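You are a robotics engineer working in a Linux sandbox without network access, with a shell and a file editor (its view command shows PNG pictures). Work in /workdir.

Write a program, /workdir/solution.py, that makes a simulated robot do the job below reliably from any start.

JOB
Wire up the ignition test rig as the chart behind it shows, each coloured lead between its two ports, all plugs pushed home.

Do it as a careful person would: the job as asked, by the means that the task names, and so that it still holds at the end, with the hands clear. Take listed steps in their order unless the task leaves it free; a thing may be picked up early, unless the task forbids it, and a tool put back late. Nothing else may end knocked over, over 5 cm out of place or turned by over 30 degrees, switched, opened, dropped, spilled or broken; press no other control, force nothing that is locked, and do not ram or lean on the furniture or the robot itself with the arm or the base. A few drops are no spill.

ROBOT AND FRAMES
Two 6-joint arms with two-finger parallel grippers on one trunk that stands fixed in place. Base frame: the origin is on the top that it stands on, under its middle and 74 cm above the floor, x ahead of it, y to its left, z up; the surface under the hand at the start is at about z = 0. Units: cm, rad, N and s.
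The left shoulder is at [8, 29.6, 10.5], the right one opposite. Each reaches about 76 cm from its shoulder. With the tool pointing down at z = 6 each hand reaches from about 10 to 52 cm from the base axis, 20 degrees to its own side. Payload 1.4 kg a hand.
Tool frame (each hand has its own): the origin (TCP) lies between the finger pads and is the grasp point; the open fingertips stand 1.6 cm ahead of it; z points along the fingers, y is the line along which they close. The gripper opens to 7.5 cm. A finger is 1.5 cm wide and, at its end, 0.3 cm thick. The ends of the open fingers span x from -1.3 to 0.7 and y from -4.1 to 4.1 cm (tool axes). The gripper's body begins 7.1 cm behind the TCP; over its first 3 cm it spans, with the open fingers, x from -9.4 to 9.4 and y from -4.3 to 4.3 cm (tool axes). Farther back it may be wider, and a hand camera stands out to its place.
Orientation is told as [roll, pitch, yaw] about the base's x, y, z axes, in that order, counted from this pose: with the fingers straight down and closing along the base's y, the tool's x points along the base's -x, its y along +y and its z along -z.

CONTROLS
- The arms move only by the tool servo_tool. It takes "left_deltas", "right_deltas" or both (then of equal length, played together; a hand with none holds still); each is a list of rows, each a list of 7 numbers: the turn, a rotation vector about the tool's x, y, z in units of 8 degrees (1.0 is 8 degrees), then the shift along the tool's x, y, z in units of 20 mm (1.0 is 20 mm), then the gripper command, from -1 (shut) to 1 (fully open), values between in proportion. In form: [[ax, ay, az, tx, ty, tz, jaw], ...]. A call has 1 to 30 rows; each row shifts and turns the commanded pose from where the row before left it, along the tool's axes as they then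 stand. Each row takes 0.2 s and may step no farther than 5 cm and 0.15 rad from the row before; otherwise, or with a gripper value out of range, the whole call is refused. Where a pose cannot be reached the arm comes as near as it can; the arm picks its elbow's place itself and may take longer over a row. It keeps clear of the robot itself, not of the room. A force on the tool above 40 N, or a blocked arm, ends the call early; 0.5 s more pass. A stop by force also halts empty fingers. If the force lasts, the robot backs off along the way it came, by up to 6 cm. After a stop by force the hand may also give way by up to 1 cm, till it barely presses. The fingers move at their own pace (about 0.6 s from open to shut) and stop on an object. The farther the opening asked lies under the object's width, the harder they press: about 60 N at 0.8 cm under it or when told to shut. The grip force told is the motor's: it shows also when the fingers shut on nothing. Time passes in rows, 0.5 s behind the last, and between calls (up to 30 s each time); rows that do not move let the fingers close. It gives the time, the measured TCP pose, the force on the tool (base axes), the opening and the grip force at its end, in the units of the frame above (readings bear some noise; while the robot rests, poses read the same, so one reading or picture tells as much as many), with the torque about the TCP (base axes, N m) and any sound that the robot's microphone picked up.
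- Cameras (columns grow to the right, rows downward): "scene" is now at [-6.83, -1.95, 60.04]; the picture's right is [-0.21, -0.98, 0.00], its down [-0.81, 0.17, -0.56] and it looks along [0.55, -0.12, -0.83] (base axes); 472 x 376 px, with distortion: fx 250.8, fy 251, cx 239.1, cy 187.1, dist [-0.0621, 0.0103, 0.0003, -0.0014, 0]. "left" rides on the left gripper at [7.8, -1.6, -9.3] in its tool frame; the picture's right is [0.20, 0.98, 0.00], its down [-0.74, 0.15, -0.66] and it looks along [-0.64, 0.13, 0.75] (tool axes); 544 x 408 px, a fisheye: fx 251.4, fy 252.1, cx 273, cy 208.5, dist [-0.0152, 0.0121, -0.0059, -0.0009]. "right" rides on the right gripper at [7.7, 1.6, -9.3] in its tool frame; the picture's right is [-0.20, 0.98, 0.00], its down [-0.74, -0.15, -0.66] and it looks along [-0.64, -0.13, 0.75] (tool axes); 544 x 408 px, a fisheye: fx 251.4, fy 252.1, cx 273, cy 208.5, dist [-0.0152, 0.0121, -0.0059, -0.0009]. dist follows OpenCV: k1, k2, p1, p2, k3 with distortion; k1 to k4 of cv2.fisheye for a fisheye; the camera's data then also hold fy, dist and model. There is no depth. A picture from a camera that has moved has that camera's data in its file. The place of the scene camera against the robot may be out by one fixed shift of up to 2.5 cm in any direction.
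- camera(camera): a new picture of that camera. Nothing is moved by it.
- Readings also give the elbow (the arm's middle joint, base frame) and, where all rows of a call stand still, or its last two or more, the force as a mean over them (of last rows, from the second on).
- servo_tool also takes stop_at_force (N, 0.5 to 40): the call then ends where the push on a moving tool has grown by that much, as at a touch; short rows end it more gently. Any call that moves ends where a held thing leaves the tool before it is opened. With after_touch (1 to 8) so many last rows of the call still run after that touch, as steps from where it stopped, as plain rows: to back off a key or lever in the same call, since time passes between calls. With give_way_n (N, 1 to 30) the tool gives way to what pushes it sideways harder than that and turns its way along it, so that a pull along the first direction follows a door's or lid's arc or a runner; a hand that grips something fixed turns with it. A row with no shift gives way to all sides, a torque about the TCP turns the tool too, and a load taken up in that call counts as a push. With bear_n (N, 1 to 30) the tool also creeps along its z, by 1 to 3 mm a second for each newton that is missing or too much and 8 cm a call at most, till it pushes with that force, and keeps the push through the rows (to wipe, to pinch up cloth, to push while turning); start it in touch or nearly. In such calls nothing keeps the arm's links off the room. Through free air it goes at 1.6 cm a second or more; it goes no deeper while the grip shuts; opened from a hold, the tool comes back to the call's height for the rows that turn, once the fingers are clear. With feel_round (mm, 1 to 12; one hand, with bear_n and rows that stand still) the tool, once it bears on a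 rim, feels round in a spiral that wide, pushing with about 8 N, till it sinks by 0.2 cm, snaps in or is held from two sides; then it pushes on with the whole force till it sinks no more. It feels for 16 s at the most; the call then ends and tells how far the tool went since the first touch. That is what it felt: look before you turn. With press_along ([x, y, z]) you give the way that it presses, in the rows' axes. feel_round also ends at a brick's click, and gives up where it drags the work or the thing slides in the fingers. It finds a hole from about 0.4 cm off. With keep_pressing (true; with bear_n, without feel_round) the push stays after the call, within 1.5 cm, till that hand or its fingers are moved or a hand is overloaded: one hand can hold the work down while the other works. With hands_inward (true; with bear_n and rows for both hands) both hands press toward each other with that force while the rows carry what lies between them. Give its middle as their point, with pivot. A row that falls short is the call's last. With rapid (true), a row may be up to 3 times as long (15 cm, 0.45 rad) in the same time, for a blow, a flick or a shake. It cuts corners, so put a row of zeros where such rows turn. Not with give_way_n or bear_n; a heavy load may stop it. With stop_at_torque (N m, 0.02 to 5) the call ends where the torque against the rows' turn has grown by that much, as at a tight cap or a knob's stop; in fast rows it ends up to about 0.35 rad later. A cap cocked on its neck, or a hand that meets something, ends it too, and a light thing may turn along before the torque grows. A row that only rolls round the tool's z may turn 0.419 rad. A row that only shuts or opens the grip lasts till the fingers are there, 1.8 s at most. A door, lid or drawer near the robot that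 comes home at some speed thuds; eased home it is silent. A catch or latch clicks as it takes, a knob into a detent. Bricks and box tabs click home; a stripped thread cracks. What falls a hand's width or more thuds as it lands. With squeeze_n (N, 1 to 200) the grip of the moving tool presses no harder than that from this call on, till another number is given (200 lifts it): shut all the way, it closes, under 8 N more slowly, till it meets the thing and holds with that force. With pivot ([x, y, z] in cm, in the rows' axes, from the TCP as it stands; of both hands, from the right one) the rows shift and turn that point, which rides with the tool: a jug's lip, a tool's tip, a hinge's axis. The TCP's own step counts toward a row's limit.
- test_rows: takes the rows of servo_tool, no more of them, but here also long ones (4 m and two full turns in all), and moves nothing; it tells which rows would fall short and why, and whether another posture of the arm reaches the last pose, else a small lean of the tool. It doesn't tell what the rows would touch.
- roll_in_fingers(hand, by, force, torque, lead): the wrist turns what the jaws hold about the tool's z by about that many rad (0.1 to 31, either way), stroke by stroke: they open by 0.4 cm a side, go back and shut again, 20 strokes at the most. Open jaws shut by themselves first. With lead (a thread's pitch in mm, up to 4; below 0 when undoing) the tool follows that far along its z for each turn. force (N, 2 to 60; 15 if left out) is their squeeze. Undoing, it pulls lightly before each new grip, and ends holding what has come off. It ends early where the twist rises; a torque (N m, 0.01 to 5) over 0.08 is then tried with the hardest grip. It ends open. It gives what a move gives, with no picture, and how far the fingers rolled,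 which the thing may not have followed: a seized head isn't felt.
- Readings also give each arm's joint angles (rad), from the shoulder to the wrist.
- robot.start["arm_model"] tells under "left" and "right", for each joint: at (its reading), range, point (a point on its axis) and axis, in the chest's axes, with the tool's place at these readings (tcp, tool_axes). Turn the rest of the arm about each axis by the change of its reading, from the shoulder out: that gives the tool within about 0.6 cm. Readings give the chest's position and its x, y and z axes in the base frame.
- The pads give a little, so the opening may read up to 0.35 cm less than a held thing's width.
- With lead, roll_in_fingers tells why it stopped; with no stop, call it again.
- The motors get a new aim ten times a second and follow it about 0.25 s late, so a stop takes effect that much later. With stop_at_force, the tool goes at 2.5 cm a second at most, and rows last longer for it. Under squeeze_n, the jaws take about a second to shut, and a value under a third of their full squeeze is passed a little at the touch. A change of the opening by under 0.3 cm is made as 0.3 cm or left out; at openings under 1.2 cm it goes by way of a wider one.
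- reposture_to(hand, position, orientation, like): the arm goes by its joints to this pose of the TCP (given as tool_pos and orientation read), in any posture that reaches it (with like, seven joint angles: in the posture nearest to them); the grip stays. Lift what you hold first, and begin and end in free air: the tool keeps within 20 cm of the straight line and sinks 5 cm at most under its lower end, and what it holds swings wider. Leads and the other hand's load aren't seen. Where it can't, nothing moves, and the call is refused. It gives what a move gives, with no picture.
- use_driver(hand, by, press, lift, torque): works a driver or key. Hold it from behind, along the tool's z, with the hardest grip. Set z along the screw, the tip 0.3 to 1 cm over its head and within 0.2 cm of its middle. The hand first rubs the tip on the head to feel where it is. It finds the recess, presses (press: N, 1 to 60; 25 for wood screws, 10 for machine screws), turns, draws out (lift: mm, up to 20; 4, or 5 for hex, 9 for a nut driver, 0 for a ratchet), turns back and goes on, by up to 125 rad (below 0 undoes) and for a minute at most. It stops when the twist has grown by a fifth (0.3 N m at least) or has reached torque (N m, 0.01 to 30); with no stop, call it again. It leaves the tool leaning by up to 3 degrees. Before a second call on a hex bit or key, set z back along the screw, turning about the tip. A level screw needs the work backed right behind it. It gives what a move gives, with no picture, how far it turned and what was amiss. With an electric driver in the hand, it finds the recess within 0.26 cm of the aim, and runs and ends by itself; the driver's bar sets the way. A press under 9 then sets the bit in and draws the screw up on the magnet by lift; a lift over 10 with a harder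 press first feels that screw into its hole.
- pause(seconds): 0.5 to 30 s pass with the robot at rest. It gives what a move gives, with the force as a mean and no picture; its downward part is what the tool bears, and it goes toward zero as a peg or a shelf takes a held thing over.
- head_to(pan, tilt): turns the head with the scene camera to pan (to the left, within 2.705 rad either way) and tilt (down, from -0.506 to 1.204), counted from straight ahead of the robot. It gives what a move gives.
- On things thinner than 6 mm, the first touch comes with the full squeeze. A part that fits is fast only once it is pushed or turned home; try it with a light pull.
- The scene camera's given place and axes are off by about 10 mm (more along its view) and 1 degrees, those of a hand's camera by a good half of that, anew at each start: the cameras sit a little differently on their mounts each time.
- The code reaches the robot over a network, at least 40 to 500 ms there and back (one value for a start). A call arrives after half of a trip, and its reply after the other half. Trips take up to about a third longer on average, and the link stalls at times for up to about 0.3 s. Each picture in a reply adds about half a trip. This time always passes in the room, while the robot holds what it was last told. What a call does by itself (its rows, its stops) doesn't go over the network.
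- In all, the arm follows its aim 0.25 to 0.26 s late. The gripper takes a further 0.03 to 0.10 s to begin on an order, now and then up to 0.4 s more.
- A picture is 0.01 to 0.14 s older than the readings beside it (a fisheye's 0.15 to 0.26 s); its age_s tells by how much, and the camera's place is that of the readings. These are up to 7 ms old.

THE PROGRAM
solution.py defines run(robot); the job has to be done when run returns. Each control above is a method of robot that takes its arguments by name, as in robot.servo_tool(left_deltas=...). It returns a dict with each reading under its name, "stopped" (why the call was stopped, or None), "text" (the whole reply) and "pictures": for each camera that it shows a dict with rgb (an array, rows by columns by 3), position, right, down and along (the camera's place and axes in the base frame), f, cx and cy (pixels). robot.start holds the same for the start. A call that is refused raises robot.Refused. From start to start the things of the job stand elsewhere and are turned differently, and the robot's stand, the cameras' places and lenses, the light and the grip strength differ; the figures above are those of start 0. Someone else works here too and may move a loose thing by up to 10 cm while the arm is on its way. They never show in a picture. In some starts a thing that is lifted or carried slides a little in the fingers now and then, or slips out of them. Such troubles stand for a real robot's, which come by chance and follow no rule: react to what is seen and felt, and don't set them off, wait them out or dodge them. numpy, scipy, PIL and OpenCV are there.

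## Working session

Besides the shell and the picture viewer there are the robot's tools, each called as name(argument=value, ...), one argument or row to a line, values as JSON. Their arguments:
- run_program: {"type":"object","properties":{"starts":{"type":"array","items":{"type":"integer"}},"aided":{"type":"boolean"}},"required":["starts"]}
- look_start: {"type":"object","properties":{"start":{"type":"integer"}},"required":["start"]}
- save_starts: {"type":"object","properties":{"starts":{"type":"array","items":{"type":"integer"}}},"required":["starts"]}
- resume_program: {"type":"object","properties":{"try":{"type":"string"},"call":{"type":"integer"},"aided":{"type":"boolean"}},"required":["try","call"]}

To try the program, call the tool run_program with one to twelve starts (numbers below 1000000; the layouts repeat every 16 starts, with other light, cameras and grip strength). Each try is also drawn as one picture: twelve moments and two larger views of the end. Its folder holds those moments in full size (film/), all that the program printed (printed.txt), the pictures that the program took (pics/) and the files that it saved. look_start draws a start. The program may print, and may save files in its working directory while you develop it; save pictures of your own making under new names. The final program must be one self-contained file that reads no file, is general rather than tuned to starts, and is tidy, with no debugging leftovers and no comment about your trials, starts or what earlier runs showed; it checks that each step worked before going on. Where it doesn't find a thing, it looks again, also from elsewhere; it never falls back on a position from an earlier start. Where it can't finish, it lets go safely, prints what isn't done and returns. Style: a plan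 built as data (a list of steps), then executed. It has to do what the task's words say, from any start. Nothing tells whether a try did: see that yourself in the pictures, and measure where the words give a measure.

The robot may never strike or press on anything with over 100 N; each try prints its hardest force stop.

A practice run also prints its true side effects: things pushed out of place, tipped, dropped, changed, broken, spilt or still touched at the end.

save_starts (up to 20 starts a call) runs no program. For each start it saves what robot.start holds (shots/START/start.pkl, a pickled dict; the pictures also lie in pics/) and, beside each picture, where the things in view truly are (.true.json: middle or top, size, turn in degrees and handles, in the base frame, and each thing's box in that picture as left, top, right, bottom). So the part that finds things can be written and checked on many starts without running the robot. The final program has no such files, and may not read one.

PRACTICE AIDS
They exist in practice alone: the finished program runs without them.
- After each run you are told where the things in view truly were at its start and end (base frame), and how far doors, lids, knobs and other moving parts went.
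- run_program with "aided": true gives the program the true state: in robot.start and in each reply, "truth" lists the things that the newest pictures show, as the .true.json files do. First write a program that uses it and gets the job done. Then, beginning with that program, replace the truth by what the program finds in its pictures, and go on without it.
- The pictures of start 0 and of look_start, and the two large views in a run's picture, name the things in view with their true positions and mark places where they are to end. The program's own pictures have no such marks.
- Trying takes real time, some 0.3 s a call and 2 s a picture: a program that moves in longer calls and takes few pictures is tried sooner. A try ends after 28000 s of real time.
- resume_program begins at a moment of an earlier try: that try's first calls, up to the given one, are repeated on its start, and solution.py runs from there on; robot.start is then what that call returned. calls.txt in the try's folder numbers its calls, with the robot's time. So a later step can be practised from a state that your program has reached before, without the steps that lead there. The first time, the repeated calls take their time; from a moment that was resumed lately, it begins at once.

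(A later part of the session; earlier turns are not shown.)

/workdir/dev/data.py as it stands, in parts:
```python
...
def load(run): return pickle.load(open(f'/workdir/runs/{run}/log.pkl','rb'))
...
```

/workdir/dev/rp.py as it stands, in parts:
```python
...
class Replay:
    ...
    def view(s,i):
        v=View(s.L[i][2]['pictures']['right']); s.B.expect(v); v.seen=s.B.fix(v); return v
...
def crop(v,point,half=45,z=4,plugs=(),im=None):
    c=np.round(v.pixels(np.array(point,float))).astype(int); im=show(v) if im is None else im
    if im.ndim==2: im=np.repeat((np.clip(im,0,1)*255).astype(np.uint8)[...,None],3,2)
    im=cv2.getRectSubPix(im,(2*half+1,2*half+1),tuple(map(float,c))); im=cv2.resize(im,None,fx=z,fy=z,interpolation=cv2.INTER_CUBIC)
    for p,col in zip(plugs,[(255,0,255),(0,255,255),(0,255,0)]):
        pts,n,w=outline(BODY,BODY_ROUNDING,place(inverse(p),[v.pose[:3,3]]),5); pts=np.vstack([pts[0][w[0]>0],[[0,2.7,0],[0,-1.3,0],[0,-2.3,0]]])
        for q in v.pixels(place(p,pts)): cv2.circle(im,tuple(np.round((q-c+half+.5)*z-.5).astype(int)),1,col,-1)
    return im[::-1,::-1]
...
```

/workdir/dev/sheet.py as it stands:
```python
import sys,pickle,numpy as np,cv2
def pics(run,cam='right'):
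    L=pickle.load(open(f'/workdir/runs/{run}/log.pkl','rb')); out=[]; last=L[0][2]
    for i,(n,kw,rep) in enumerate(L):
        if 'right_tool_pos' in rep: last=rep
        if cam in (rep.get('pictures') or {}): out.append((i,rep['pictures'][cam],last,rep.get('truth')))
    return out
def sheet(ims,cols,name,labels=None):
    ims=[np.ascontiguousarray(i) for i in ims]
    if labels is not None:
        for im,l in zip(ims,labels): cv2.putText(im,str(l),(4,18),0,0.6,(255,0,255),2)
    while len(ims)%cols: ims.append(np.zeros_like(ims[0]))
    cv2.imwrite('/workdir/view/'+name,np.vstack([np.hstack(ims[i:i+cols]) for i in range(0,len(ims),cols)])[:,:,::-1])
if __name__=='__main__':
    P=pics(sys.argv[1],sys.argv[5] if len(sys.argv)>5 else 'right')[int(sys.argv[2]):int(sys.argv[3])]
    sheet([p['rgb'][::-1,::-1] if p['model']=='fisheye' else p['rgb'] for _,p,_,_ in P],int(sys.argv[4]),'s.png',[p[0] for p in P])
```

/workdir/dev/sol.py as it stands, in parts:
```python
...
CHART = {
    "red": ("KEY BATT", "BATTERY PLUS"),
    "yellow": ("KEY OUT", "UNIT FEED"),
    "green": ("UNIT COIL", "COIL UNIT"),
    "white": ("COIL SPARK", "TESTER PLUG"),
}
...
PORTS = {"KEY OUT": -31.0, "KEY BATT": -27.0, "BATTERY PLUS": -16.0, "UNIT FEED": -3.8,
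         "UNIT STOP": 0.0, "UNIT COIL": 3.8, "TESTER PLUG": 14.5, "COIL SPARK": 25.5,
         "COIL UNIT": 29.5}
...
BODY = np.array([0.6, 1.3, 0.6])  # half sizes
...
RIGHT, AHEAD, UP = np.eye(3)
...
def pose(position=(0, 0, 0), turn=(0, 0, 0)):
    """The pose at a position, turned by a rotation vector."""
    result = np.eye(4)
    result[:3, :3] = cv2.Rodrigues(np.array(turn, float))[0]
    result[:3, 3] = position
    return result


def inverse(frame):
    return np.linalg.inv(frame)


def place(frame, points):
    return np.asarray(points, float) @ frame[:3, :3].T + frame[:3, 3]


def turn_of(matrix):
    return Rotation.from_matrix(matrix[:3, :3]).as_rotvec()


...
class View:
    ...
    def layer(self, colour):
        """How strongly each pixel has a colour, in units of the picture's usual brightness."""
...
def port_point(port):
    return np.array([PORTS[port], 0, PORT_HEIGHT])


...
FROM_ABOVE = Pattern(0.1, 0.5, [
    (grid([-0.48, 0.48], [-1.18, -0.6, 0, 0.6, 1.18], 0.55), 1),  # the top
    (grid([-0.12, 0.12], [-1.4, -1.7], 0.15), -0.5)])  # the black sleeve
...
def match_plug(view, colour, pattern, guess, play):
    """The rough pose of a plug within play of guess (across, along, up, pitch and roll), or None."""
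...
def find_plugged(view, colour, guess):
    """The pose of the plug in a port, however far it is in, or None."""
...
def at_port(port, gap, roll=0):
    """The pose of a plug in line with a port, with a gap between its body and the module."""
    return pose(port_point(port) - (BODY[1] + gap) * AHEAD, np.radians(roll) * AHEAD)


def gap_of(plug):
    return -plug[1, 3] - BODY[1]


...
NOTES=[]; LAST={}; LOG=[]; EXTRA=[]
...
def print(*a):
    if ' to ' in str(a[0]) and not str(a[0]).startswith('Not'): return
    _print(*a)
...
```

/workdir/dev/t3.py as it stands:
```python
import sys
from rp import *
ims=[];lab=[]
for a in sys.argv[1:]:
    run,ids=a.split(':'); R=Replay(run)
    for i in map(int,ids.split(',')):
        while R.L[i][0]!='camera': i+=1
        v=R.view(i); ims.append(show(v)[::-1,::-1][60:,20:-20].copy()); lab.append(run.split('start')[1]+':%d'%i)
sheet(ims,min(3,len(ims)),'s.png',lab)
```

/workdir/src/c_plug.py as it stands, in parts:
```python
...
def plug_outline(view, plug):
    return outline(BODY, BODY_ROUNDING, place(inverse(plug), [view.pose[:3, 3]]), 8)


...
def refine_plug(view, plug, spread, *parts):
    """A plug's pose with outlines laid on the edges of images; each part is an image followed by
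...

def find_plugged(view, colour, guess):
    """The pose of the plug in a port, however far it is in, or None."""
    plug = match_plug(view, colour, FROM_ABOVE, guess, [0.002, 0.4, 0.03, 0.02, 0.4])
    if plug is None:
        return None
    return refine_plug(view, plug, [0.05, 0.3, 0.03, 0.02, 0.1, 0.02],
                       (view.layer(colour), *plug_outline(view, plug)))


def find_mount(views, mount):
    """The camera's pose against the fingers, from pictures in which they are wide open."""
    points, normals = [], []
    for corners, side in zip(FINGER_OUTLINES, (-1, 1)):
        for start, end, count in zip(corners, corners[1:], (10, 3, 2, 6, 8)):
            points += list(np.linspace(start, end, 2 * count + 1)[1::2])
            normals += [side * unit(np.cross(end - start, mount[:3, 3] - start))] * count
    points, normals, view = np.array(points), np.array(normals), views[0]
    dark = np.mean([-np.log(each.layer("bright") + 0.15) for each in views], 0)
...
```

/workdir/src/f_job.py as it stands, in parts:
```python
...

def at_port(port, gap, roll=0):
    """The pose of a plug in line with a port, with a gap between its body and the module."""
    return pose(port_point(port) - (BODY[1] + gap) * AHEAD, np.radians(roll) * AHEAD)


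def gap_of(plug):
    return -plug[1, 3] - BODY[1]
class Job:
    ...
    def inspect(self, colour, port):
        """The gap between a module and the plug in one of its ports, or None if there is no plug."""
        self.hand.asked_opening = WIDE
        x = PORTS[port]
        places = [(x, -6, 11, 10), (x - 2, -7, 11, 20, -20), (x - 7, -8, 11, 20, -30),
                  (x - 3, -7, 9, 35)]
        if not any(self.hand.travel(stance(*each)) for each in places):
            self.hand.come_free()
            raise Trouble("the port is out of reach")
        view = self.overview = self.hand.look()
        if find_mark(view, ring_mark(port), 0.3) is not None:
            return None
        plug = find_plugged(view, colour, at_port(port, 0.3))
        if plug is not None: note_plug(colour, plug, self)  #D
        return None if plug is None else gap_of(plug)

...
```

```bash
cd /workdir/dev; cat > y23.py <<'E'
import glob
from multiprocessing import Pool
from rp import *
import sol,sol_old
def one(d):
    run=d.split('/')[-1]; R=Replay(run); out=[]
    for l in R.notes:
        w=l.split()
        if len(w)>2 and w[1]=='INSPECT':
            i=int(w[0]); colour=w[2]; port=' '.join(w[3:5]); v=R.view(i); sol.NOTES.clear()
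            rig=R.B.rig(); tr=[place(inverse(rig),t['centre']) for t in R.L[i][2]['truth'] if t['name']==colour+' plug']
            there=any(abs(t[0]-PORTS[port])<1 and t[2]>3.5 for t in tr)
            p=find_plugged(v,colour,at_port(port,.3)); like=float(sol.NOTES[-1].split()[-1]); q=sol_old.find_plugged(v,colour,at_port(port,.3))
            out.append((run,i,port,there,len(v.seen),np.nan if q is None else gap_of(q),np.nan if p is None else gap_of(p),like,np.nan if p is None else np.degrees(turn_of(p)[1])))
    return out
with Pool(2) as P: O=sum(P.map(one,sorted(glob.glob('/workdir/runs/028*')+glob.glob('/workdir/runs/032*')+glob.glob('/workdir/runs/027*')),1),[])
pickle.dump(O,open('/tmp/o23.pkl','wb'))
for port in PORTS:
    A=np.array([o[5:] for o in O if o[2]==port and o[3]])
    if len(A): print(port,len(A),'old',np.nanquantile(A[:,0],[0,.1,.5,.9,1]),np.isnan(A[:,0]).sum(),'new',np.nanquantile(A[:,1],[0,.1,.5,.9,1]),np.isnan(A[:,1]).sum(),'like',np.quantile(A[:,2],[0,.1,.5]),'roll',np.nanquantile(abs(A[:,3]),[.5,.9,1]))
print('absent',np.quantile([o[7] for o in O if not o[3]],[.5,.9,1]))
for o in O:
    if o[3] and not(o[6]>-.18 and abs(o[5]-o[6])<.08): print(o[:5],np.round(o[5:],2))
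E
OMP_NUM_THREADS=1 python y23.py
```

```text
KEY OUT 91 old [-0.34 -0.17 -0.06 -0.01  0.02] 0 new [-0.34 -0.17 -0.06 -0.01  0.04] 1 like [0.41 0.93 0.96] roll [ 3.39 43.96 48.99]
KEY BATT 90 old [-0.13 -0.07 -0.04  0.01  0.04] 0 new [-0.15 -0.09 -0.04  0.01  0.04] 0 like [0.93 0.95 0.98] roll [1.54 2.74 4.7 ]
BATTERY PLUS 91 old [-0.05 -0.03 -0.    0.06  0.29] 0 new [-0.04 -0.02  0.01  0.08  0.3 ] 0 like [0.65 0.89 0.92] roll [ 1.12  2.95 10.58]
UNIT FEED 91 old [-0.09 -0.06 -0.04 -0.01  0.82] 0 new [-0.11 -0.08 -0.06 -0.03  0.82] 0 like [0.89 0.92 0.96] roll [ 2.93  4.51 12.01]
UNIT COIL 90 old [-0.05 -0.03 -0.01  0.02  0.11] 0 new [-0.09 -0.05 -0.02  0.01  0.08] 0 like [0.85 0.88 0.91] roll [2.59 3.87 8.19]
TESTER PLUG 90 old [-0.05 -0.01  0.    0.02  0.04] 0 new [-0.07 -0.02  0.    0.02  0.04] 0 like [0.95 0.98 0.99] roll [0.93 2.4  3.91]
COIL SPARK 90 old [-0.07 -0.06 -0.02  0.01  0.08] 0 new [-0.08 -0.06 -0.02  0.02  0.07] 0 like [0.8  0.85 0.89] roll [ 3.71  8.64 15.19]
COIL UNIT 89 old [-0.15 -0.12 -0.08 -0.04  0.04] 0 new [-0.17 -0.14 -0.1  -0.07  0.02] 0 like [0.87 0.9  0.94] roll [ 2.59  5.59 16.43]
absent [0.   0.92 1.  ]
('028_start133', 548, 'KEY OUT', True, 2) [-0.17 -0.19  0.94 40.41]
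('028_start63', 479, 'KEY OUT', True, 2) [-0.21 -0.22  0.96 -1.96]
('028_start63', 500, 'KEY OUT', True, 2) [-0.18 -0.18  0.98 -2.36]
('028_start63', 524, 'KEY OUT', True, 2) [-0.2  -0.19  0.97 -2.38]
('032_start149', 588, 'KEY OUT', True, 2) [-0.17 -0.19  0.94 40.57]
('032_start165', 654, 'COIL UNIT', True, 1) [-0.02 -0.1   0.88 -1.48]
('032_start181', 566, 'KEY OUT', True, 3) [-0.12   nan  0.41   nan]
('032_start51', 369, 'KEY OUT', True, 2) [-0.27 -0.28  0.97 -1.12]
('032_start51', 441, 'KEY OUT', True, 2) [-0.29 -0.29  0.97 -1.84]
('032_start51', 465, 'KEY OUT', True, 2) [-0.34 -0.34  0.96 -2.95]
('032_start57', 678, 'KEY OUT', True, 2) [-0.19 -0.19  0.98 -2.71]
```

```bash
cd /workdir/dev; awk '$1>=145 && $1<=215' ../runs/032_start68/notes.txt | grep -v "settle\|   look\|cand\|moved\|  in " | cut -c1-150; awk '$1>=150 && $1<=330' ../runs/032_start57/notes.txt | grep -v "settle\|   look\|cand\|  in " | cut -c1-150;  awk '$1>=500 && $1<=610' ../runs/032_start57/notes.txt | grep "INSPECT\|PICK\|snap\|TROU" | cut -c1-150
```

```text
 147 PICK green [-2.51 -17.74] -1.75 grip [40  0  0]
 148    plug [-2.42 -17.59 0.60] [0.00 0.00 -2.32] truth [-3.07 -17.70 0.60] -47.00 90
 150       touch 4 0.26 stopped in row 9 (
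 152 closed 1.09
 154 DRAWN -3.00
 156 CARRY 0
 157    match green level 0.33 coarse [0.01 -0.02 0.08] [0.65 0.02] like 1.48
 157    depth -0.20
 157    plug [5.60 -5.53 5.08] [2.97 0.06 -0.17] truth [4.93 -5.47 5.00] -45.00 89
 157 probe 0
 158    held 36.86 -0.12 -0.50
 162    match green level 0.35 coarse [0.00 -0.00 -0.02] [-4.74 0.02] like 1.50
 162    plug [3.86 -3.39 4.22] [-0.16 -0.01 -0.17] truth [3.23 -3.35 4.10] -45.00 86
 162    held 36.86 -0.12 -0.50
 164    match green level 0.34 coarse [0.00 -0.00 -0.02] [-4.83 0.02] like 1.53
 164    plug [3.84 -3.17 4.25] [-0.11 0.03 -0.08] truth [3.23 -3.07 4.10] -45.00 86
 168    push 4 False [-0.06 -1.15 -0.04] [-0.09 0.10 0.25] 1.09 [-5.50 -2.40 -1.30]
 169    push 8 False [-0.14 -1.08 0.02] [-0.21 -0.22 0.06] 1.09 [-8.40 -5.70 0.30]
 170    match green level 0.36 coarse [0.01 -0.02 -0.04] [-5.67 0.01] like 1.48
 170    plug [3.68 -2.54 4.17] [-0.42 -0.28 -0.21] truth [3.09 -2.50 4.10] -45.00 86
 170    early 0
 171    push 0 False [-0.12 -1.38 -0.07] [-0.53 -0.07 0.08] 1.09 [-0.80 -1.50 -0.30]
 171 probe 0
 172    held 36.86 -0.12 -0.50
 175    match green level 0.35 coarse [-0.00 0.00 -0.00] [-5.54 0.02] like 1.53
 175    plug [3.70 -3.19 4.31] [0.30 -0.09 0.32] truth [3.02 -3.14 4.20] -45.00 87
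 175    held 36.86 -0.12 -0.50
 177    match green level 0.33 coarse [0.01 -0.01 -0.02] [-4.87 0.02] like 1.49
 177    plug [3.82 -3.13 4.23] [-0.12 -0.05 0.19] truth [3.23 -3.07 4.10] -45.00 86
 181    push 4 False [0.06 -1.15 -0.05] [-0.31 -0.19 -0.07] 1.09 [-4.10 -1.30 -0.60]
 182    push 8 False [0.04 -1.06 0.00] [-0.19 -0.19 -0.07] 1.09 [-7.60 -3.90 0.40]
 183    match green level 0.35 coarse [0.01 -0.01 -0.02] [-3.94 0.01] like 1.49
 183    plug [3.84 -2.54 4.13] [-0.38 -0.24 -0.32] truth [3.23 -2.50 4.00] -45.00 86
 183    early 0
 184    push 0 False [0.15 -1.46 -0.07] [-0.61 0.01 -0.29] 1.09 [1.30 0.30 0.00]
 184 probe -0.40
 185    held 36.86 -0.12 -0.50
 188    match green level 0.34 coarse [0.00 -0.00 -0.02] [-4.84 0.02] like 1.53
 188    plug [3.75 -3.20 3.97] [0.46 -0.23 0.24] truth [3.16 -3.14 3.80] -45.00 87
 188    held 36.86 -0.12 -0.50
 190    match green level 0.33 coarse [0.01 -0.01 -0.02] [-4.88 0.02] like 1.50
 190    plug [3.81 -3.10 3.81] [-0.05 -0.09 0.25] truth [3.23 -3.07 3.70] -45.00 87
 195    push 4 False [0.01 -1.13 0.01] [-0.14 -0.50 -0.01] 1.09 [-4.50 -1.50 -1.10]
 196    push 8 False [-0.07 -1.05 0.04] [-0.20 -0.68 0.02] 1.09 [-8.90 -5.30 -0.40]
 197    match green level 0.35 coarse [0.01 -0.01 -0.01] [-3.02 0.02] like 1.50
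 197    plug [3.78 -2.53 3.78] [-0.41 -0.71 -0.14] truth [3.16 -2.43 3.70] -45.00 86
 197    early 0
 198    push 0 False [0.01 -1.46 -0.14] [-0.48 -0.30 -0.31] 1.09 [2.50 -0.10 0.30]
 198 probe 0.40
 199    held 36.86 -0.12 -0.50
 205    match green level 0.35 coarse [0.01 -0.00 -0.02] [-4.41 0.02] like 1.50
 205    plug [3.67 -3.25 4.66] [0.16 0.03 -0.12] truth [3.09 -3.21 4.50] -45.00 87
 205    held 36.86 -0.12 -0.50
 208    match green level 0.34 coarse [0.00 -0.00 -0.02] [-4.67 0.02] like 1.51
 208    plug [3.79 -3.10 4.62] [-0.21 -0.12 0.19] truth [3.16 -3.00 4.50] -45.00 86
 215    push 4 False [0.05 -0.80 -0.08] [0.08 -0.14 0.15] 1.09 [-3.60 -0.50 -5.00]
 154 PICK green [22.21 -4.90] 33.07 grip [40  0  0]
 155    plug [22.13 -4.92 0.60] [-0.00 0.00 32.44] truth [22.59 -4.08 0.60] -12.00 90
 159       touch 4 1.84 stopped in row 2 (
 160       touch 8 1.60 stopped in row 3 (
 161    LAG [-0.08 -0.24 -0.55] [-0.27 0.01 -0.32]
 161       touch 12 0.05 None
 163 closed 1.10
 165 DRAWN -3.00
 167    LAG [1.06 -1.45 0.06] [-3.02 -3.17 -0.47]
 167 CARRY 0
 168    match green level 0.22 coarse [0.01 -0.01 0.12] [10.30 -0.00] like 1.22
 168    moved 3.30 -6.83
 168    depth -0.27
 168    plug [29.42 -5.11 5.29] [6.93 4.61 0.13] truth [29.74 -3.89 4.80] -44.00 90
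 168 TROUBLE the plug has to be taken anew
 170    LAG [0.32 -1.11 -0.24] [-3.47 -1.17 -0.32]
 170 LAY 30.50 -7.00 33.52
 178    LAG [0.53 -3.27 0.00] [-9.58 -1.58 -0.92]
 178       touch 4 1.27 stopped in row 2 (
 179    LAG [0.54 -0.83 0.00] [-2.35 -1.54 -1.13]
 179       touch 8 1.35 stopped in row 3 (
 180    LAG [0.49 -0.89 -0.80] [-2.94 -0.45 -1.20]
 180       touch 12 0.29 None
 187 INSPECT green COIL UNIT None
 202    LAG [0.60 0.20 0.42] [1.51 -1.07 -1.11]
 202 PICK green [28.80 -3.82] -12.00 grip [40  0  0]
 203    plug [29.06 -3.02 0.60] [0.00 -0.00 -6.74] truth [28.96 -3.96 1.40] -58.00 91
 205       touch 4 1.44 stopped in row 3 (
 206       touch 8 0.29 stopped in row 10 
 208 closed 1.11
 210 DRAWN -3.00
 212    LAG [1.81 -1.76 0.31] [-4.03 -5.22 -0.64]
 212 CARRY 0
 213    match green level 0.11 coarse [0.00 -0.00 -0.26] [-10.66 0.00] like 0.29
 213    match green level 0.11 coarse [0.16 -0.92 0.96] [7.17 0.09] like 1.12
 214 TROUBLE another lead is caught on the plug
 216    LAG [-0.60 -2.24 -0.94] [-6.77 1.48 -2.42]
 216 LAY 29.50 -10.00 40.00
 224    LAG [-1.15 3.61 0.00] [9.52 2.25 0.06]
 224       touch 4 1.14 stopped in row 2 (
 225    LAG [-0.62 0.48 0.00] [1.24 1.83 0.04]
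 225       touch 8 0.70 stopped in row 5 (
 226    LAG [-0.57 0.39 -0.54] [0.69 1.48 0.31]
 226       touch 12 0.04 None
 233 INSPECT green COIL UNIT None
 235    LAG [-0.27 0.23 0.69] [0.54 1.27 0.31]
 238    LAG [-0.23 0.35 0.09] [0.96 1.68 0.30]
 241    LAG [-0.17 0.23 0.82] [0.38 0.83 -0.14]
 248 PICK green [32.60 -11.04] -3.83 grip [40  0  0]
 249    plug [32.43 -10.53 0.60] [0.00 -0.00 0.18] truth [32.83 -10.40 0.80] -44.00 99
 252    LAG [-0.25 0.54 0.00] [0.95 0.91 0.62]
 252       touch 4 1.59 stopped in row 2 (
 253    LAG [-0.33 0.51 0.00] [1.01 0.97 0.58]
 253       touch 8 0.93 stopped in row 6 (
 254    LAG [-0.32 0.40 -0.65] [0.50 1.35 0.57]
 254       touch 12 0.14 None
 256 closed 1.12
 258 DRAWN -3.00
 260 CARRY 0
 261    match green level 0.30 coarse [0.02 -0.05 -0.01] [11.65 -0.04] like 1.05
 261    match green level 0.30 coarse [0.13 -0.36 0.01] [4.78 0.00] like 1.50
 261    moved 4.31 -6.63
 261    depth -0.21
 261    plug [31.60 -5.72 5.02] [6.77 -1.26 -0.21] truth [32.07 -4.96 4.90] -44.00 98
 261 TROUBLE the port is out of reach
 263 LAY 26.50 -10.00 34.08
 266       touch 4 0.89 stopped in row 3 (
 267    LAG [-0.43 0.19 0.00] [0.39 1.73 0.11]
 267       touch 8 0.37 stopped in row 7 (
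 274 INSPECT green COIL UNIT None
 282    LAG [-0.46 0.02 0.78] [0.79 0.98 0.26]
 289 PICK green [27.27 -9.75] 1.15 grip [40  0  0]
 290    plug [27.15 -8.98 0.60] [-0.00 0.00 3.87] truth [27.60 -9.26 1.00] -41.00 101
 293       touch 4 1.18 stopped in row 3 (
 294       touch 8 0.27 stopped in row 9 (
 296 closed 1.12
 298 DRAWN -3.00
 300 CARRY 0
 301    match green level 0.33 coarse [0.03 -0.04 -0.07] [12.01 0.01] like 0.74
 301    match green level 0.33 coarse [0.13 -0.48 0.02] [6.40 0.01] like 1.50
 301    moved 5.81 -8.37
 301    depth -0.31
 301    plug [31.69 -4.27 7.20] [8.42 -1.03 0.17] truth [32.14 -3.89 7.20] -45.00 99
 301 TROUBLE the plug has to be taken anew
 303 LAY 32.50 -8.50 31.94
 306       touch 4 0.98 stopped in row 1 (
 307       touch 8 0.88 stopped in row 3 (
 308       touch 12 0.44 stopped in row 7 (
 309    LAG [-0.26 0.06 -0.61] [0.27 1.46 0.24]
 309       touch 16 0.10 None
 316 INSPECT green COIL UNIT None
 318    LAG [-0.35 -0.01 0.80] [0.57 0.65 0.25]
 319 INSPECT green UNIT COIL None
 327    LAG [-0.22 0.01 0.63] [0.67 0.71 0.16]
 526 INSPECT red BATTERY PLUS -0.02
 535 INSPECT yellow UNIT FEED None
 544 PICK yellow [-3.70 -9.70] 8.30 grip [40  0  0]
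 583 INSPECT yellow UNIT FEED -0.04
 586 INSPECT yellow KEY OUT None
 604 PICK yellow [-32.63 -13.16] 15.19 grip [40 10 20]
```

```bash
cd /workdir/dev; python - <<'E'
import pickle
O=pickle.load(open('/tmp/o23.pkl','rb')); print([(o[0][4:],o[1],o[2],round(o[7],2)) for o in O if not o[3] and o[7]>.25])
E
grep "INSPECT green\|PICK green" ../runs/032_start57/notes.txt;  OMP_NUM_THREADS=1 python t3.py 032_start57:155,168,187,213,249,261,290,301,768 032_start181:566 032_start51:465 032_start68:164
```

```text
[('start40', 82, 'COIL SPARK', 0.84), ('start40', 126, 'TESTER PLUG', 1.0), ('start40', 180, 'COIL UNIT', 0.91), ('start40', 226, 'UNIT COIL', 0.95), ('start40', 282, 'KEY BATT', 0.98), ('start40', 334, 'BATTERY PLUS', 0.29), ('start40', 378, 'BATTERY PLUS', 0.93), ('start40', 427, 'UNIT FEED', 0.96), ('start40', 473, 'KEY OUT', 0.98), ('start40', 476, 'COIL SPARK', 0.86), ('start40', 479, 'TESTER PLUG', 0.99), ('start40', 482, 'UNIT COIL', 0.93), ('start40', 485, 'COIL UNIT', 0.87), ('start40', 488, 'KEY BATT', 0.98), ('start40', 491, 'BATTERY PLUS', 0.93), ('start40', 494, 'KEY OUT', 0.98), ('start40', 497, 'UNIT FEED', 0.97), ('start40', 500, 'COIL SPARK', 0.87), ('start40', 503, 'TESTER PLUG', 1.0), ('start40', 506, 'UNIT COIL', 0.91), ('start40', 509, 'COIL UNIT', 0.93), ('start40', 512, 'KEY BATT', 0.97), ('start40', 515, 'BATTERY PLUS', 0.93), ('start40', 518, 'KEY OUT', 0.98), ('start40', 521, 'UNIT FEED', 0.97), ('start56', 80, 'COIL SPARK', 0.86), ('start56', 129, 'TESTER PLUG', 0.99), ('start56', 182, 'COIL UNIT', 0.89), ('start56', 230, 'UNIT COIL', 0.92), ('start56', 288, 'KEY BATT', 0.99), ('start56', 358, 'BATTERY PLUS', 0.92), ('start56', 409, 'UNIT FEED', 0.98), ('start56', 460, 'KEY OUT', 0.98), ('start56', 463, 'COIL SPARK', 0.87), ('start56', 466,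 'TESTER PLUG', 0.99), ('start56', 469, 'UNIT COIL', 0.92), ('start56', 472, 'COIL UNIT', 0.9), ('start56', 475, 'KEY BATT', 0.98), ('start56', 478, 'BATTERY PLUS', 0.92), ('start56', 481, 'KEY OUT', 0.98), ('start56', 484, 'UNIT FEED', 0.98), ('start56', 487, 'COIL SPARK', 0.88), ('start56', 490, 'TESTER PLUG', 0.99), ('start56', 493, 'UNIT COIL', 0.94), ('start56', 496, 'COIL UNIT', 0.95), ('start56', 499, 'KEY BATT', 0.99), ('start56', 502, 'BATTERY PLUS', 0.91), ('start56', 505, 'KEY OUT', 0.98), ('start56', 508, 'UNIT FEED', 0.97)]
 139 INSPECT green COIL UNIT None
 154 PICK green [22.21 -4.90] 33.07 grip [40  0  0]
 187 INSPECT green COIL UNIT None
 202 PICK green [28.80 -3.82] -12.00 grip [40  0  0]
 233 INSPECT green COIL UNIT None
 248 PICK green [32.60 -11.04] -3.83 grip [40  0  0]
 274 INSPECT green COIL UNIT None
 289 PICK green [27.27 -9.75] 1.15 grip [40  0  0]
 316 INSPECT green COIL UNIT None
 319 INSPECT green UNIT COIL None
 334 PICK green [-2.15 -19.17] 46.51 grip [40  0  0]
 358 INSPECT green UNIT COIL None
 364 PICK green [3.87 -6.35] -1.67 grip [40  0  0]
 400 INSPECT green UNIT COIL -0.03
 687 INSPECT green UNIT COIL -0.01
 690 INSPECT green COIL UNIT None
 696 PICK green [33.19 -8.41] -6.67 grip [40  0  0]
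 741 INSPECT green COIL UNIT 0.02
 762 INSPECT green UNIT COIL -0.04
 765 INSPECT green COIL UNIT 0.02
```

View /workdir/view/s.png

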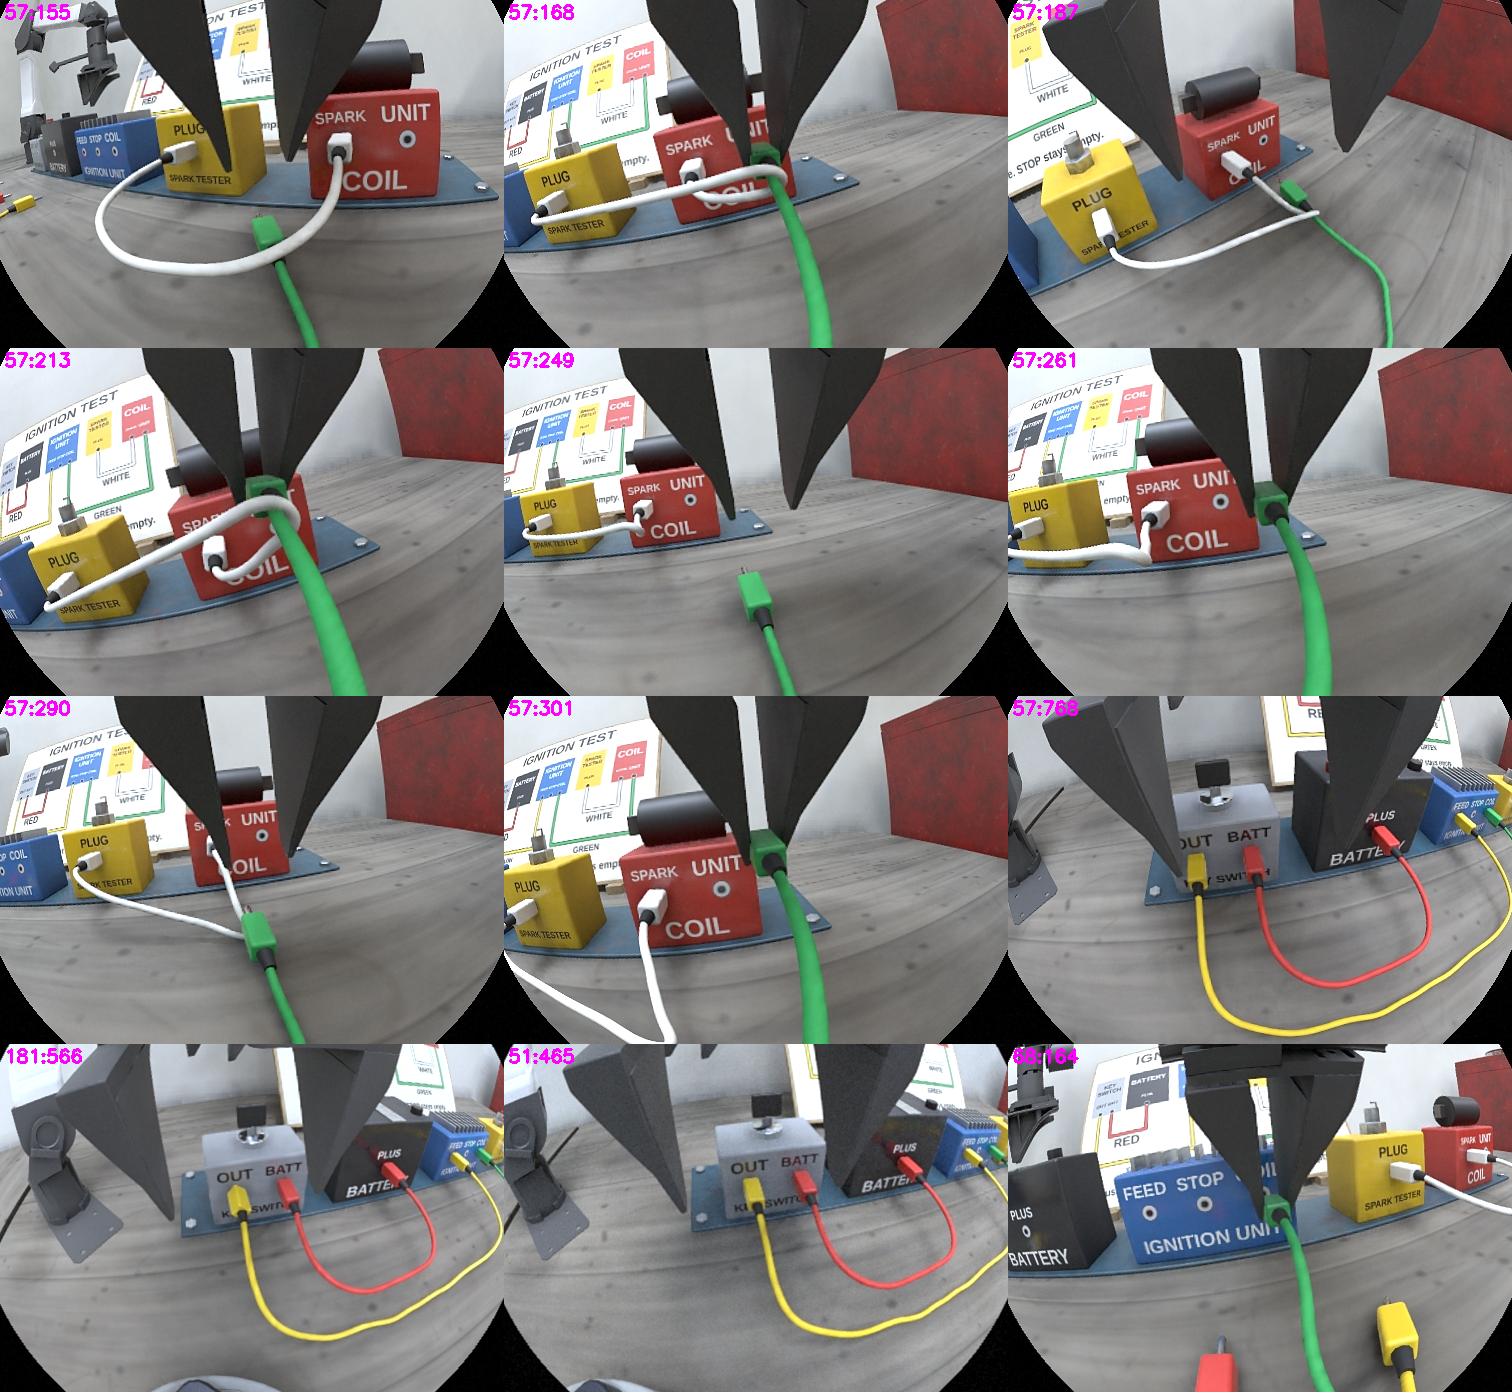

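```bash
cd /workdir/dev; cat > y24.py <<'E'
from multiprocessing import Pool
from rp import *
import sol
O=[o for o in pickle.load(open('/tmp/o23.pkl','rb')) if o[3] and (o[2]=='KEY OUT' and not abs(o[8])<15 or o[7]<.85)]
col={p:c for c,ps in CHART.items() for p in ps}
def one(run):
    R=Replay(run); out=[]
    for o in O:
        if o[0]!=run: continue
        v=R.view(o[1]); row=[]
        for play in([0.002, 0.4, 0.03, 0.02, 0.4],[0.002, 0.4, 0.03, 0.02, 0.6],[0.002, 0.3, 0.03, 0.02, 0.7]):
            p=match_plug(v,col[o[2]],FROM_ABOVE._replace(likeness=0),at_port(o[2],.3),play); row+=[float(sol.NOTES[-1].split()[-1]),gap_of(p),np.degrees(turn_of(p)[1])]
        out.append((run,o[1],o[2],np.round(row,2)))
    return out
with Pool(2) as P:
    for r in sum(P.map(one,sorted({o[0] for o in O}),1),[]): print(*r)
R=Replay('032_start181'); v=R.view(566); p=match_plug(v,'yellow',FROM_ABOVE._replace(likeness=0),at_port('KEY OUT',.3),[0.002, 0.4, 0.03, 0.02, 0.4])
print([(q[0],) for q in v.seen]); v2=R.view(599)
sheet([crop(v,at_port('KEY OUT',0)[:3,3],40,5,[p]),crop(v2,at_port('KEY OUT',0)[:3,3],40,5,[find_plugged(v2,'yellow',at_port('KEY OUT',.3))])],2,'s.png',[566,599])
E
grep -B4 "INSPECT yellow KEY OUT" ../runs/032_start181/notes.txt | tail -12 | cut -c1-150; OMP_NUM_THREADS=1 python y24.py
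```

```text
--
 563    plug [-15.98 -1.29 4.22] [-0.07 -0.88 -0.11] truth [-16.10 -1.53 4.20] -45.00 90
 563 INSPECT red BATTERY PLUS -0.01
 566    look 3 [-0.16 -0.09 -0.23] [-0.37 0.18 0.29]
 566    match yellow level 0.93 coarse [-0.00 0.38 0.01] [-0.46 -1.29] like 0.41
 566 INSPECT yellow KEY OUT None
--
 596 TROUBLE no plug is seen
 599    look 3 [-0.17 -0.09 -0.23] [-0.37 0.22 0.27]
 599    match yellow level 0.93 coarse [-0.00 0.39 -0.00] [-0.29 36.92] like 0.96
 599    plug [-31.00 -1.19 4.20] [-0.62 37.71 -0.15] truth [-31.08 -1.32 4.20] -45.00 90
 599 INSPECT yellow KEY OUT -0.11
027_start1013 318 KEY OUT [  0.93  -0.03  37.53   0.96  -0.02 -44.05   0.96  -0.01 -44.68]
027_start1013 570 KEY OUT [ 0.95 -0.11 37.86  0.96 -0.11 39.12  0.96 -0.11 39.34]
027_start1013 595 KEY OUT [ 0.94 -0.13 37.81  0.96 -0.14 38.11  0.95 -0.12 39.33]
027_start37 322 KEY OUT [  0.94  -0.04  41.31   0.96  -0.06  41.79   0.85  -0.03 -30.98]
027_start37 632 KEY OUT [  0.94  -0.14 -42.42   0.96  -0.14 -43.68   0.95  -0.13 -49.66]
027_start37 656 KEY OUT [  0.92  -0.13 -47.93   0.95  -0.13 -49.77   0.95  -0.11 -50.38]
027_start42 81 COIL SPARK [ 0.84 -0.04 -5.85  0.84 -0.04 -5.64  0.83 -0.04 -6.2 ]
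027_start44 78 COIL SPARK [ 0.83  0.06 10.08  0.83  0.05 10.11  0.83  0.05 10.26]
027_start53 367 KEY OUT [  0.95  -0.01 -42.27   0.97  -0.01 -44.52   0.97  -0.   -44.99]
027_start53 747 KEY OUT [  0.94  -0.15  39.12   0.94  -0.14 -42.47   0.95  -0.13 -49.86]
027_start53 771 KEY OUT [  0.93  -0.08 -47.33   0.96  -0.09 -49.38   0.95  -0.09 -49.57]
027_start69 304 KEY OUT [  0.94  -0.04  37.79   0.9   -0.01 -33.59   0.96  -0.01 -49.32]
027_start69 558 BATTERY PLUS [ 0.68 -0.05 -2.94  0.68 -0.04 -3.09  0.67 -0.05 -2.94]
027_start69 576 BATTERY PLUS [ 0.68 -0.04 -2.53  0.68 -0.04 -2.45  0.68 -0.02 -2.74]
027_start69 579 KEY OUT [ 0.95 -0.11 33.61  0.97 -0.14 35.76  0.96 -0.12 34.58]
027_start69 600 BATTERY PLUS [ 0.68 -0.02 -1.36  0.68 -0.02 -1.37  0.67 -0.01 -1.64]
027_start69 603 KEY OUT [  0.95  -0.12  38.19   0.56  -0.1  -17.99   0.95  -0.08 -47.15]
028_start101 81 COIL SPARK [ 0.8  -0.01 12.62  0.8   0.01 13.92  0.8   0.01 14.08]
028_start101 385 KEY OUT [ 0.94 -0.   37.77  0.95 -0.01 38.24  0.95 -0.01 38.67]
028_start101 677 BATTERY PLUS [  0.65  -0.09 -12.25   0.65  -0.09 -12.51   0.64  -0.08 -12.82]
028_start101 695 BATTERY PLUS [  0.69  -0.08 -12.45   0.69  -0.08 -12.7    0.68  -0.05 -14.1 ]
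028_start101 698 KEY OUT [ 0.94  0.02 40.98  0.95  0.01 41.5   0.95  0.02 41.67]
028_start101 719 BATTERY PLUS [  0.72  -0.04 -10.62   0.72  -0.05 -10.75   0.71  -0.04 -10.82]
028_start101 722 KEY OUT [ 0.93 -0.09 37.53  0.95 -0.1  38.47  0.94 -0.09 37.92]
028_start117 337 KEY OUT [ 0.94 -0.05 37.64  0.96 -0.05 41.96  0.96 -0.05 42.89]
028_start117 555 KEY OUT [  0.94  -0.09  38.22   0.95  -0.07 -45.37   0.95  -0.06 -45.15]
028_start117 579 KEY OUT [  0.94  -0.09 -44.51   0.96  -0.1  -48.     0.96  -0.09 -47.84]
028_start133 286 KEY OUT [  0.95  -0.01 -43.88   0.97  -0.02 -45.37   0.97  -0.01 -45.17]
028_start133 522 KEY OUT [  0.94  -0.13 -43.54   0.96  -0.14 -45.8    0.96  -0.13 -45.61]
028_start133 548 KEY OUT [  0.94  -0.18  39.08   0.37  -0.17  -3.31   0.62  -0.14 -18.86]
028_start62 83 COIL SPARK [ 0.83 -0.04  6.97  0.83 -0.04  6.85  0.82 -0.02  6.69]
028_start85 316 KEY OUT [  0.93  -0.04  34.51   0.96  -0.02 -47.97   0.96  -0.01 -47.74]
028_start85 860 KEY OUT [ 0.95 -0.08 33.93  0.96 -0.08 37.01  0.95 -0.07 37.17]
028_start85 884 KEY OUT [ 0.95 -0.04 33.32  0.96 -0.05 34.33  0.96 -0.04 33.76]
032_start149 317 KEY OUT [  0.94  -0.04  37.73   0.96  -0.02 -48.09   0.96  -0.01 -48.23]
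032_start149 564 KEY OUT [  0.8   -0.14 -29.25   0.95  -0.13 -47.41   0.95  -0.11 -48.07]
032_start149 588 KEY OUT [ 0.94 -0.15 40.5   0.96 -0.16 41.87  0.95 -0.16 41.8 ]
032_start165 75 COIL SPARK [ 0.83 -0.03  4.77  0.83 -0.02  4.86  0.82 -0.02  4.89]
032_start165 336 KEY OUT [  0.94  -0.03 -46.35   0.96  -0.03 -47.09   0.96  -0.02 -47.2 ]
032_start165 621 COIL SPARK [ 0.84 -0.    5.13  0.84 -0.    5.1   0.84  0.01  5.32]
032_start165 639 KEY OUT [  0.89  -0.06 -36.88   0.96  -0.08 -49.48   0.96  -0.07 -49.48]
032_start165 645 COIL SPARK [ 0.84 -0.05 -1.67  0.84 -0.05 -1.6   0.84 -0.04 -1.92]
032_start165 663 KEY OUT [  0.94  -0.08 -47.     0.96  -0.06 -48.38   0.96  -0.07 -48.13]
032_start181 299 KEY OUT [  0.94   0.02 -42.81   0.96   0.01 -47.49   0.97   0.01 -47.8 ]
032_start181 542 KEY OUT [  0.95  -0.09  39.98   0.49  -0.09   1.98   0.96  -0.04 -49.33]
032_start181 566 KEY OUT [  0.41  -0.08  -1.29   0.96  -0.07 -48.92   0.96  -0.06 -49.3 ]
032_start181 599 KEY OUT [ 0.96 -0.09 36.92  0.97 -0.08 39.01  0.96 -0.08 39.26]
032_start50 81 COIL SPARK [ 0.84 -0.04 -0.98  0.84 -0.04 -1.03  0.83 -0.04 -1.11]
032_start59 79 COIL SPARK [ 0.83  0.01 10.76  0.83  0.02 10.7   0.83  0.02 10.81]
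[(array([-29. ,   0. ,   1.7]),), (array([-19.3,   0. ,   1.7]),), (array([-17.1,   0. ,   1.7]),)]
```

```bash
cd /workdir/src; python - <<'E'
def sub(f,a,b):
    s=open(f).read(); assert s.count(a)==1,(f,a,s.count(a)); open(f,'w').write(s.replace(a,b))
s=open('c_plug.py').read(); a=s.index('def find_plugged'); b=s.index('def find_mount')
open('c_plug.py','w').write(s[:a]+'''def find_plugged(view, colour, port):
    """The pose of the plug in a port, however far it is in and however it is rolled, or None."""
    for roll in (0, 45):
        guess = at_port(port, 0.3, roll)
        plug = match_plug(view, colour, FROM_ABOVE, guess, [0.002, 0.4, 0.03, 0.02, 0.4])
        if plug is not None:
            return refine_plug(view, plug, [0.05, 0.3, 0.03, 0.02, 0.1, 0.02],
                               (view.layer(colour), *plug_outline(view, plug)))
    return None


'''+s[b:])
at='''def at_port(port, gap, roll=0):
    """The pose of a plug in line with a port, with a gap between its body and the module."""
    return pose(port_point(port) - (BODY[1] + gap) * AHEAD, np.radians(roll) * AHEAD)


'''
sub('f_job.py',at,'')
sub('c_plug.py','def find_plugged',at+'def find_plugged')
sub('f_job.py','find_plugged(view, colour, at_port(port, 0.3))','find_plugged(view, colour, port)')
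E
cd ../dev; ./mk.sh; sed -i 's/p=find_plugged(v,colour,at_port(port,.3))/p=find_plugged(v,colour,port)/; s/abs(t\[0\]-PORTS\[port\])<1 /abs(t[0]-PORTS[port])<1.9 /' y23.py; OMP_NUM_THREADS=1 python y23.py
```

```text
KEY OUT 97 old [-0.34 -0.16 -0.06 -0.01  0.02] 0 new [-0.34 -0.17 -0.06 -0.01  0.04] 0 like [0.8  0.94 0.97] roll [ 3.32 43.16 48.99]
KEY BATT 96 old [-0.13 -0.07 -0.03  0.01  0.04] 0 new [-0.15 -0.09 -0.04  0.    0.04] 0 like [0.93 0.95 0.98] roll [1.57 2.71 4.7 ]
BATTERY PLUS 97 old [-0.05 -0.03 -0.    0.06  0.29] 0 new [-0.04 -0.02  0.01  0.07  0.3 ] 0 like [0.65 0.89 0.92] roll [ 1.11  2.9  10.58]
UNIT FEED 97 old [-0.09 -0.06 -0.04 -0.01  0.82] 0 new [-0.11 -0.08 -0.06 -0.03  0.82] 0 like [0.89 0.93 0.96] roll [ 2.93  4.82 12.01]
UNIT COIL 96 old [-0.05 -0.03 -0.01  0.02  0.11] 0 new [-0.09 -0.05 -0.02  0.01  0.08] 0 like [0.85 0.88 0.92] roll [2.58 4.02 8.19]
TESTER PLUG 96 old [-0.05 -0.01  0.    0.02  0.04] 0 new [-0.07 -0.02  0.01  0.02  0.04] 0 like [0.95 0.98 0.99] roll [0.97 2.42 3.91]
COIL SPARK 96 old [-0.07 -0.06 -0.03  0.01  0.08] 0 new [-0.08 -0.06 -0.02  0.02  0.07] 0 like [0.8  0.84 0.89] roll [ 3.55  8.49 15.19]
COIL UNIT 95 old [-0.15 -0.11 -0.08 -0.04  0.04] 0 new [-0.17 -0.14 -0.1  -0.07  0.02] 0 like [0.87 0.89 0.94] roll [ 2.56  5.45 16.43]
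absent [0.   0.   0.38]
('028_start133', 548, 'KEY OUT', True, 2) [-0.17 -0.19  0.94 40.41]
('028_start63', 479, 'KEY OUT', True, 2) [-0.21 -0.22  0.96 -1.96]
('028_start63', 500, 'KEY OUT', True, 2) [-0.18 -0.18  0.98 -2.36]
('028_start63', 524, 'KEY OUT', True, 2) [-0.2  -0.19  0.97 -2.38]
('032_start149', 588, 'KEY OUT', True, 2) [-0.17 -0.19  0.94 40.57]
('032_start165', 654, 'COIL UNIT', True, 1) [-0.02 -0.1   0.88 -1.48]
('032_start51', 369, 'KEY OUT', True, 2) [-0.27 -0.28  0.97 -1.12]
('032_start51', 441, 'KEY OUT', True, 2) [-0.29 -0.29  0.97 -1.84]
('032_start51', 465, 'KEY OUT', True, 2) [-0.34 -0.34  0.96 -2.95]
('032_start57', 678, 'KEY OUT', True, 2) [-0.19 -0.19  0.98 -2.71]
```

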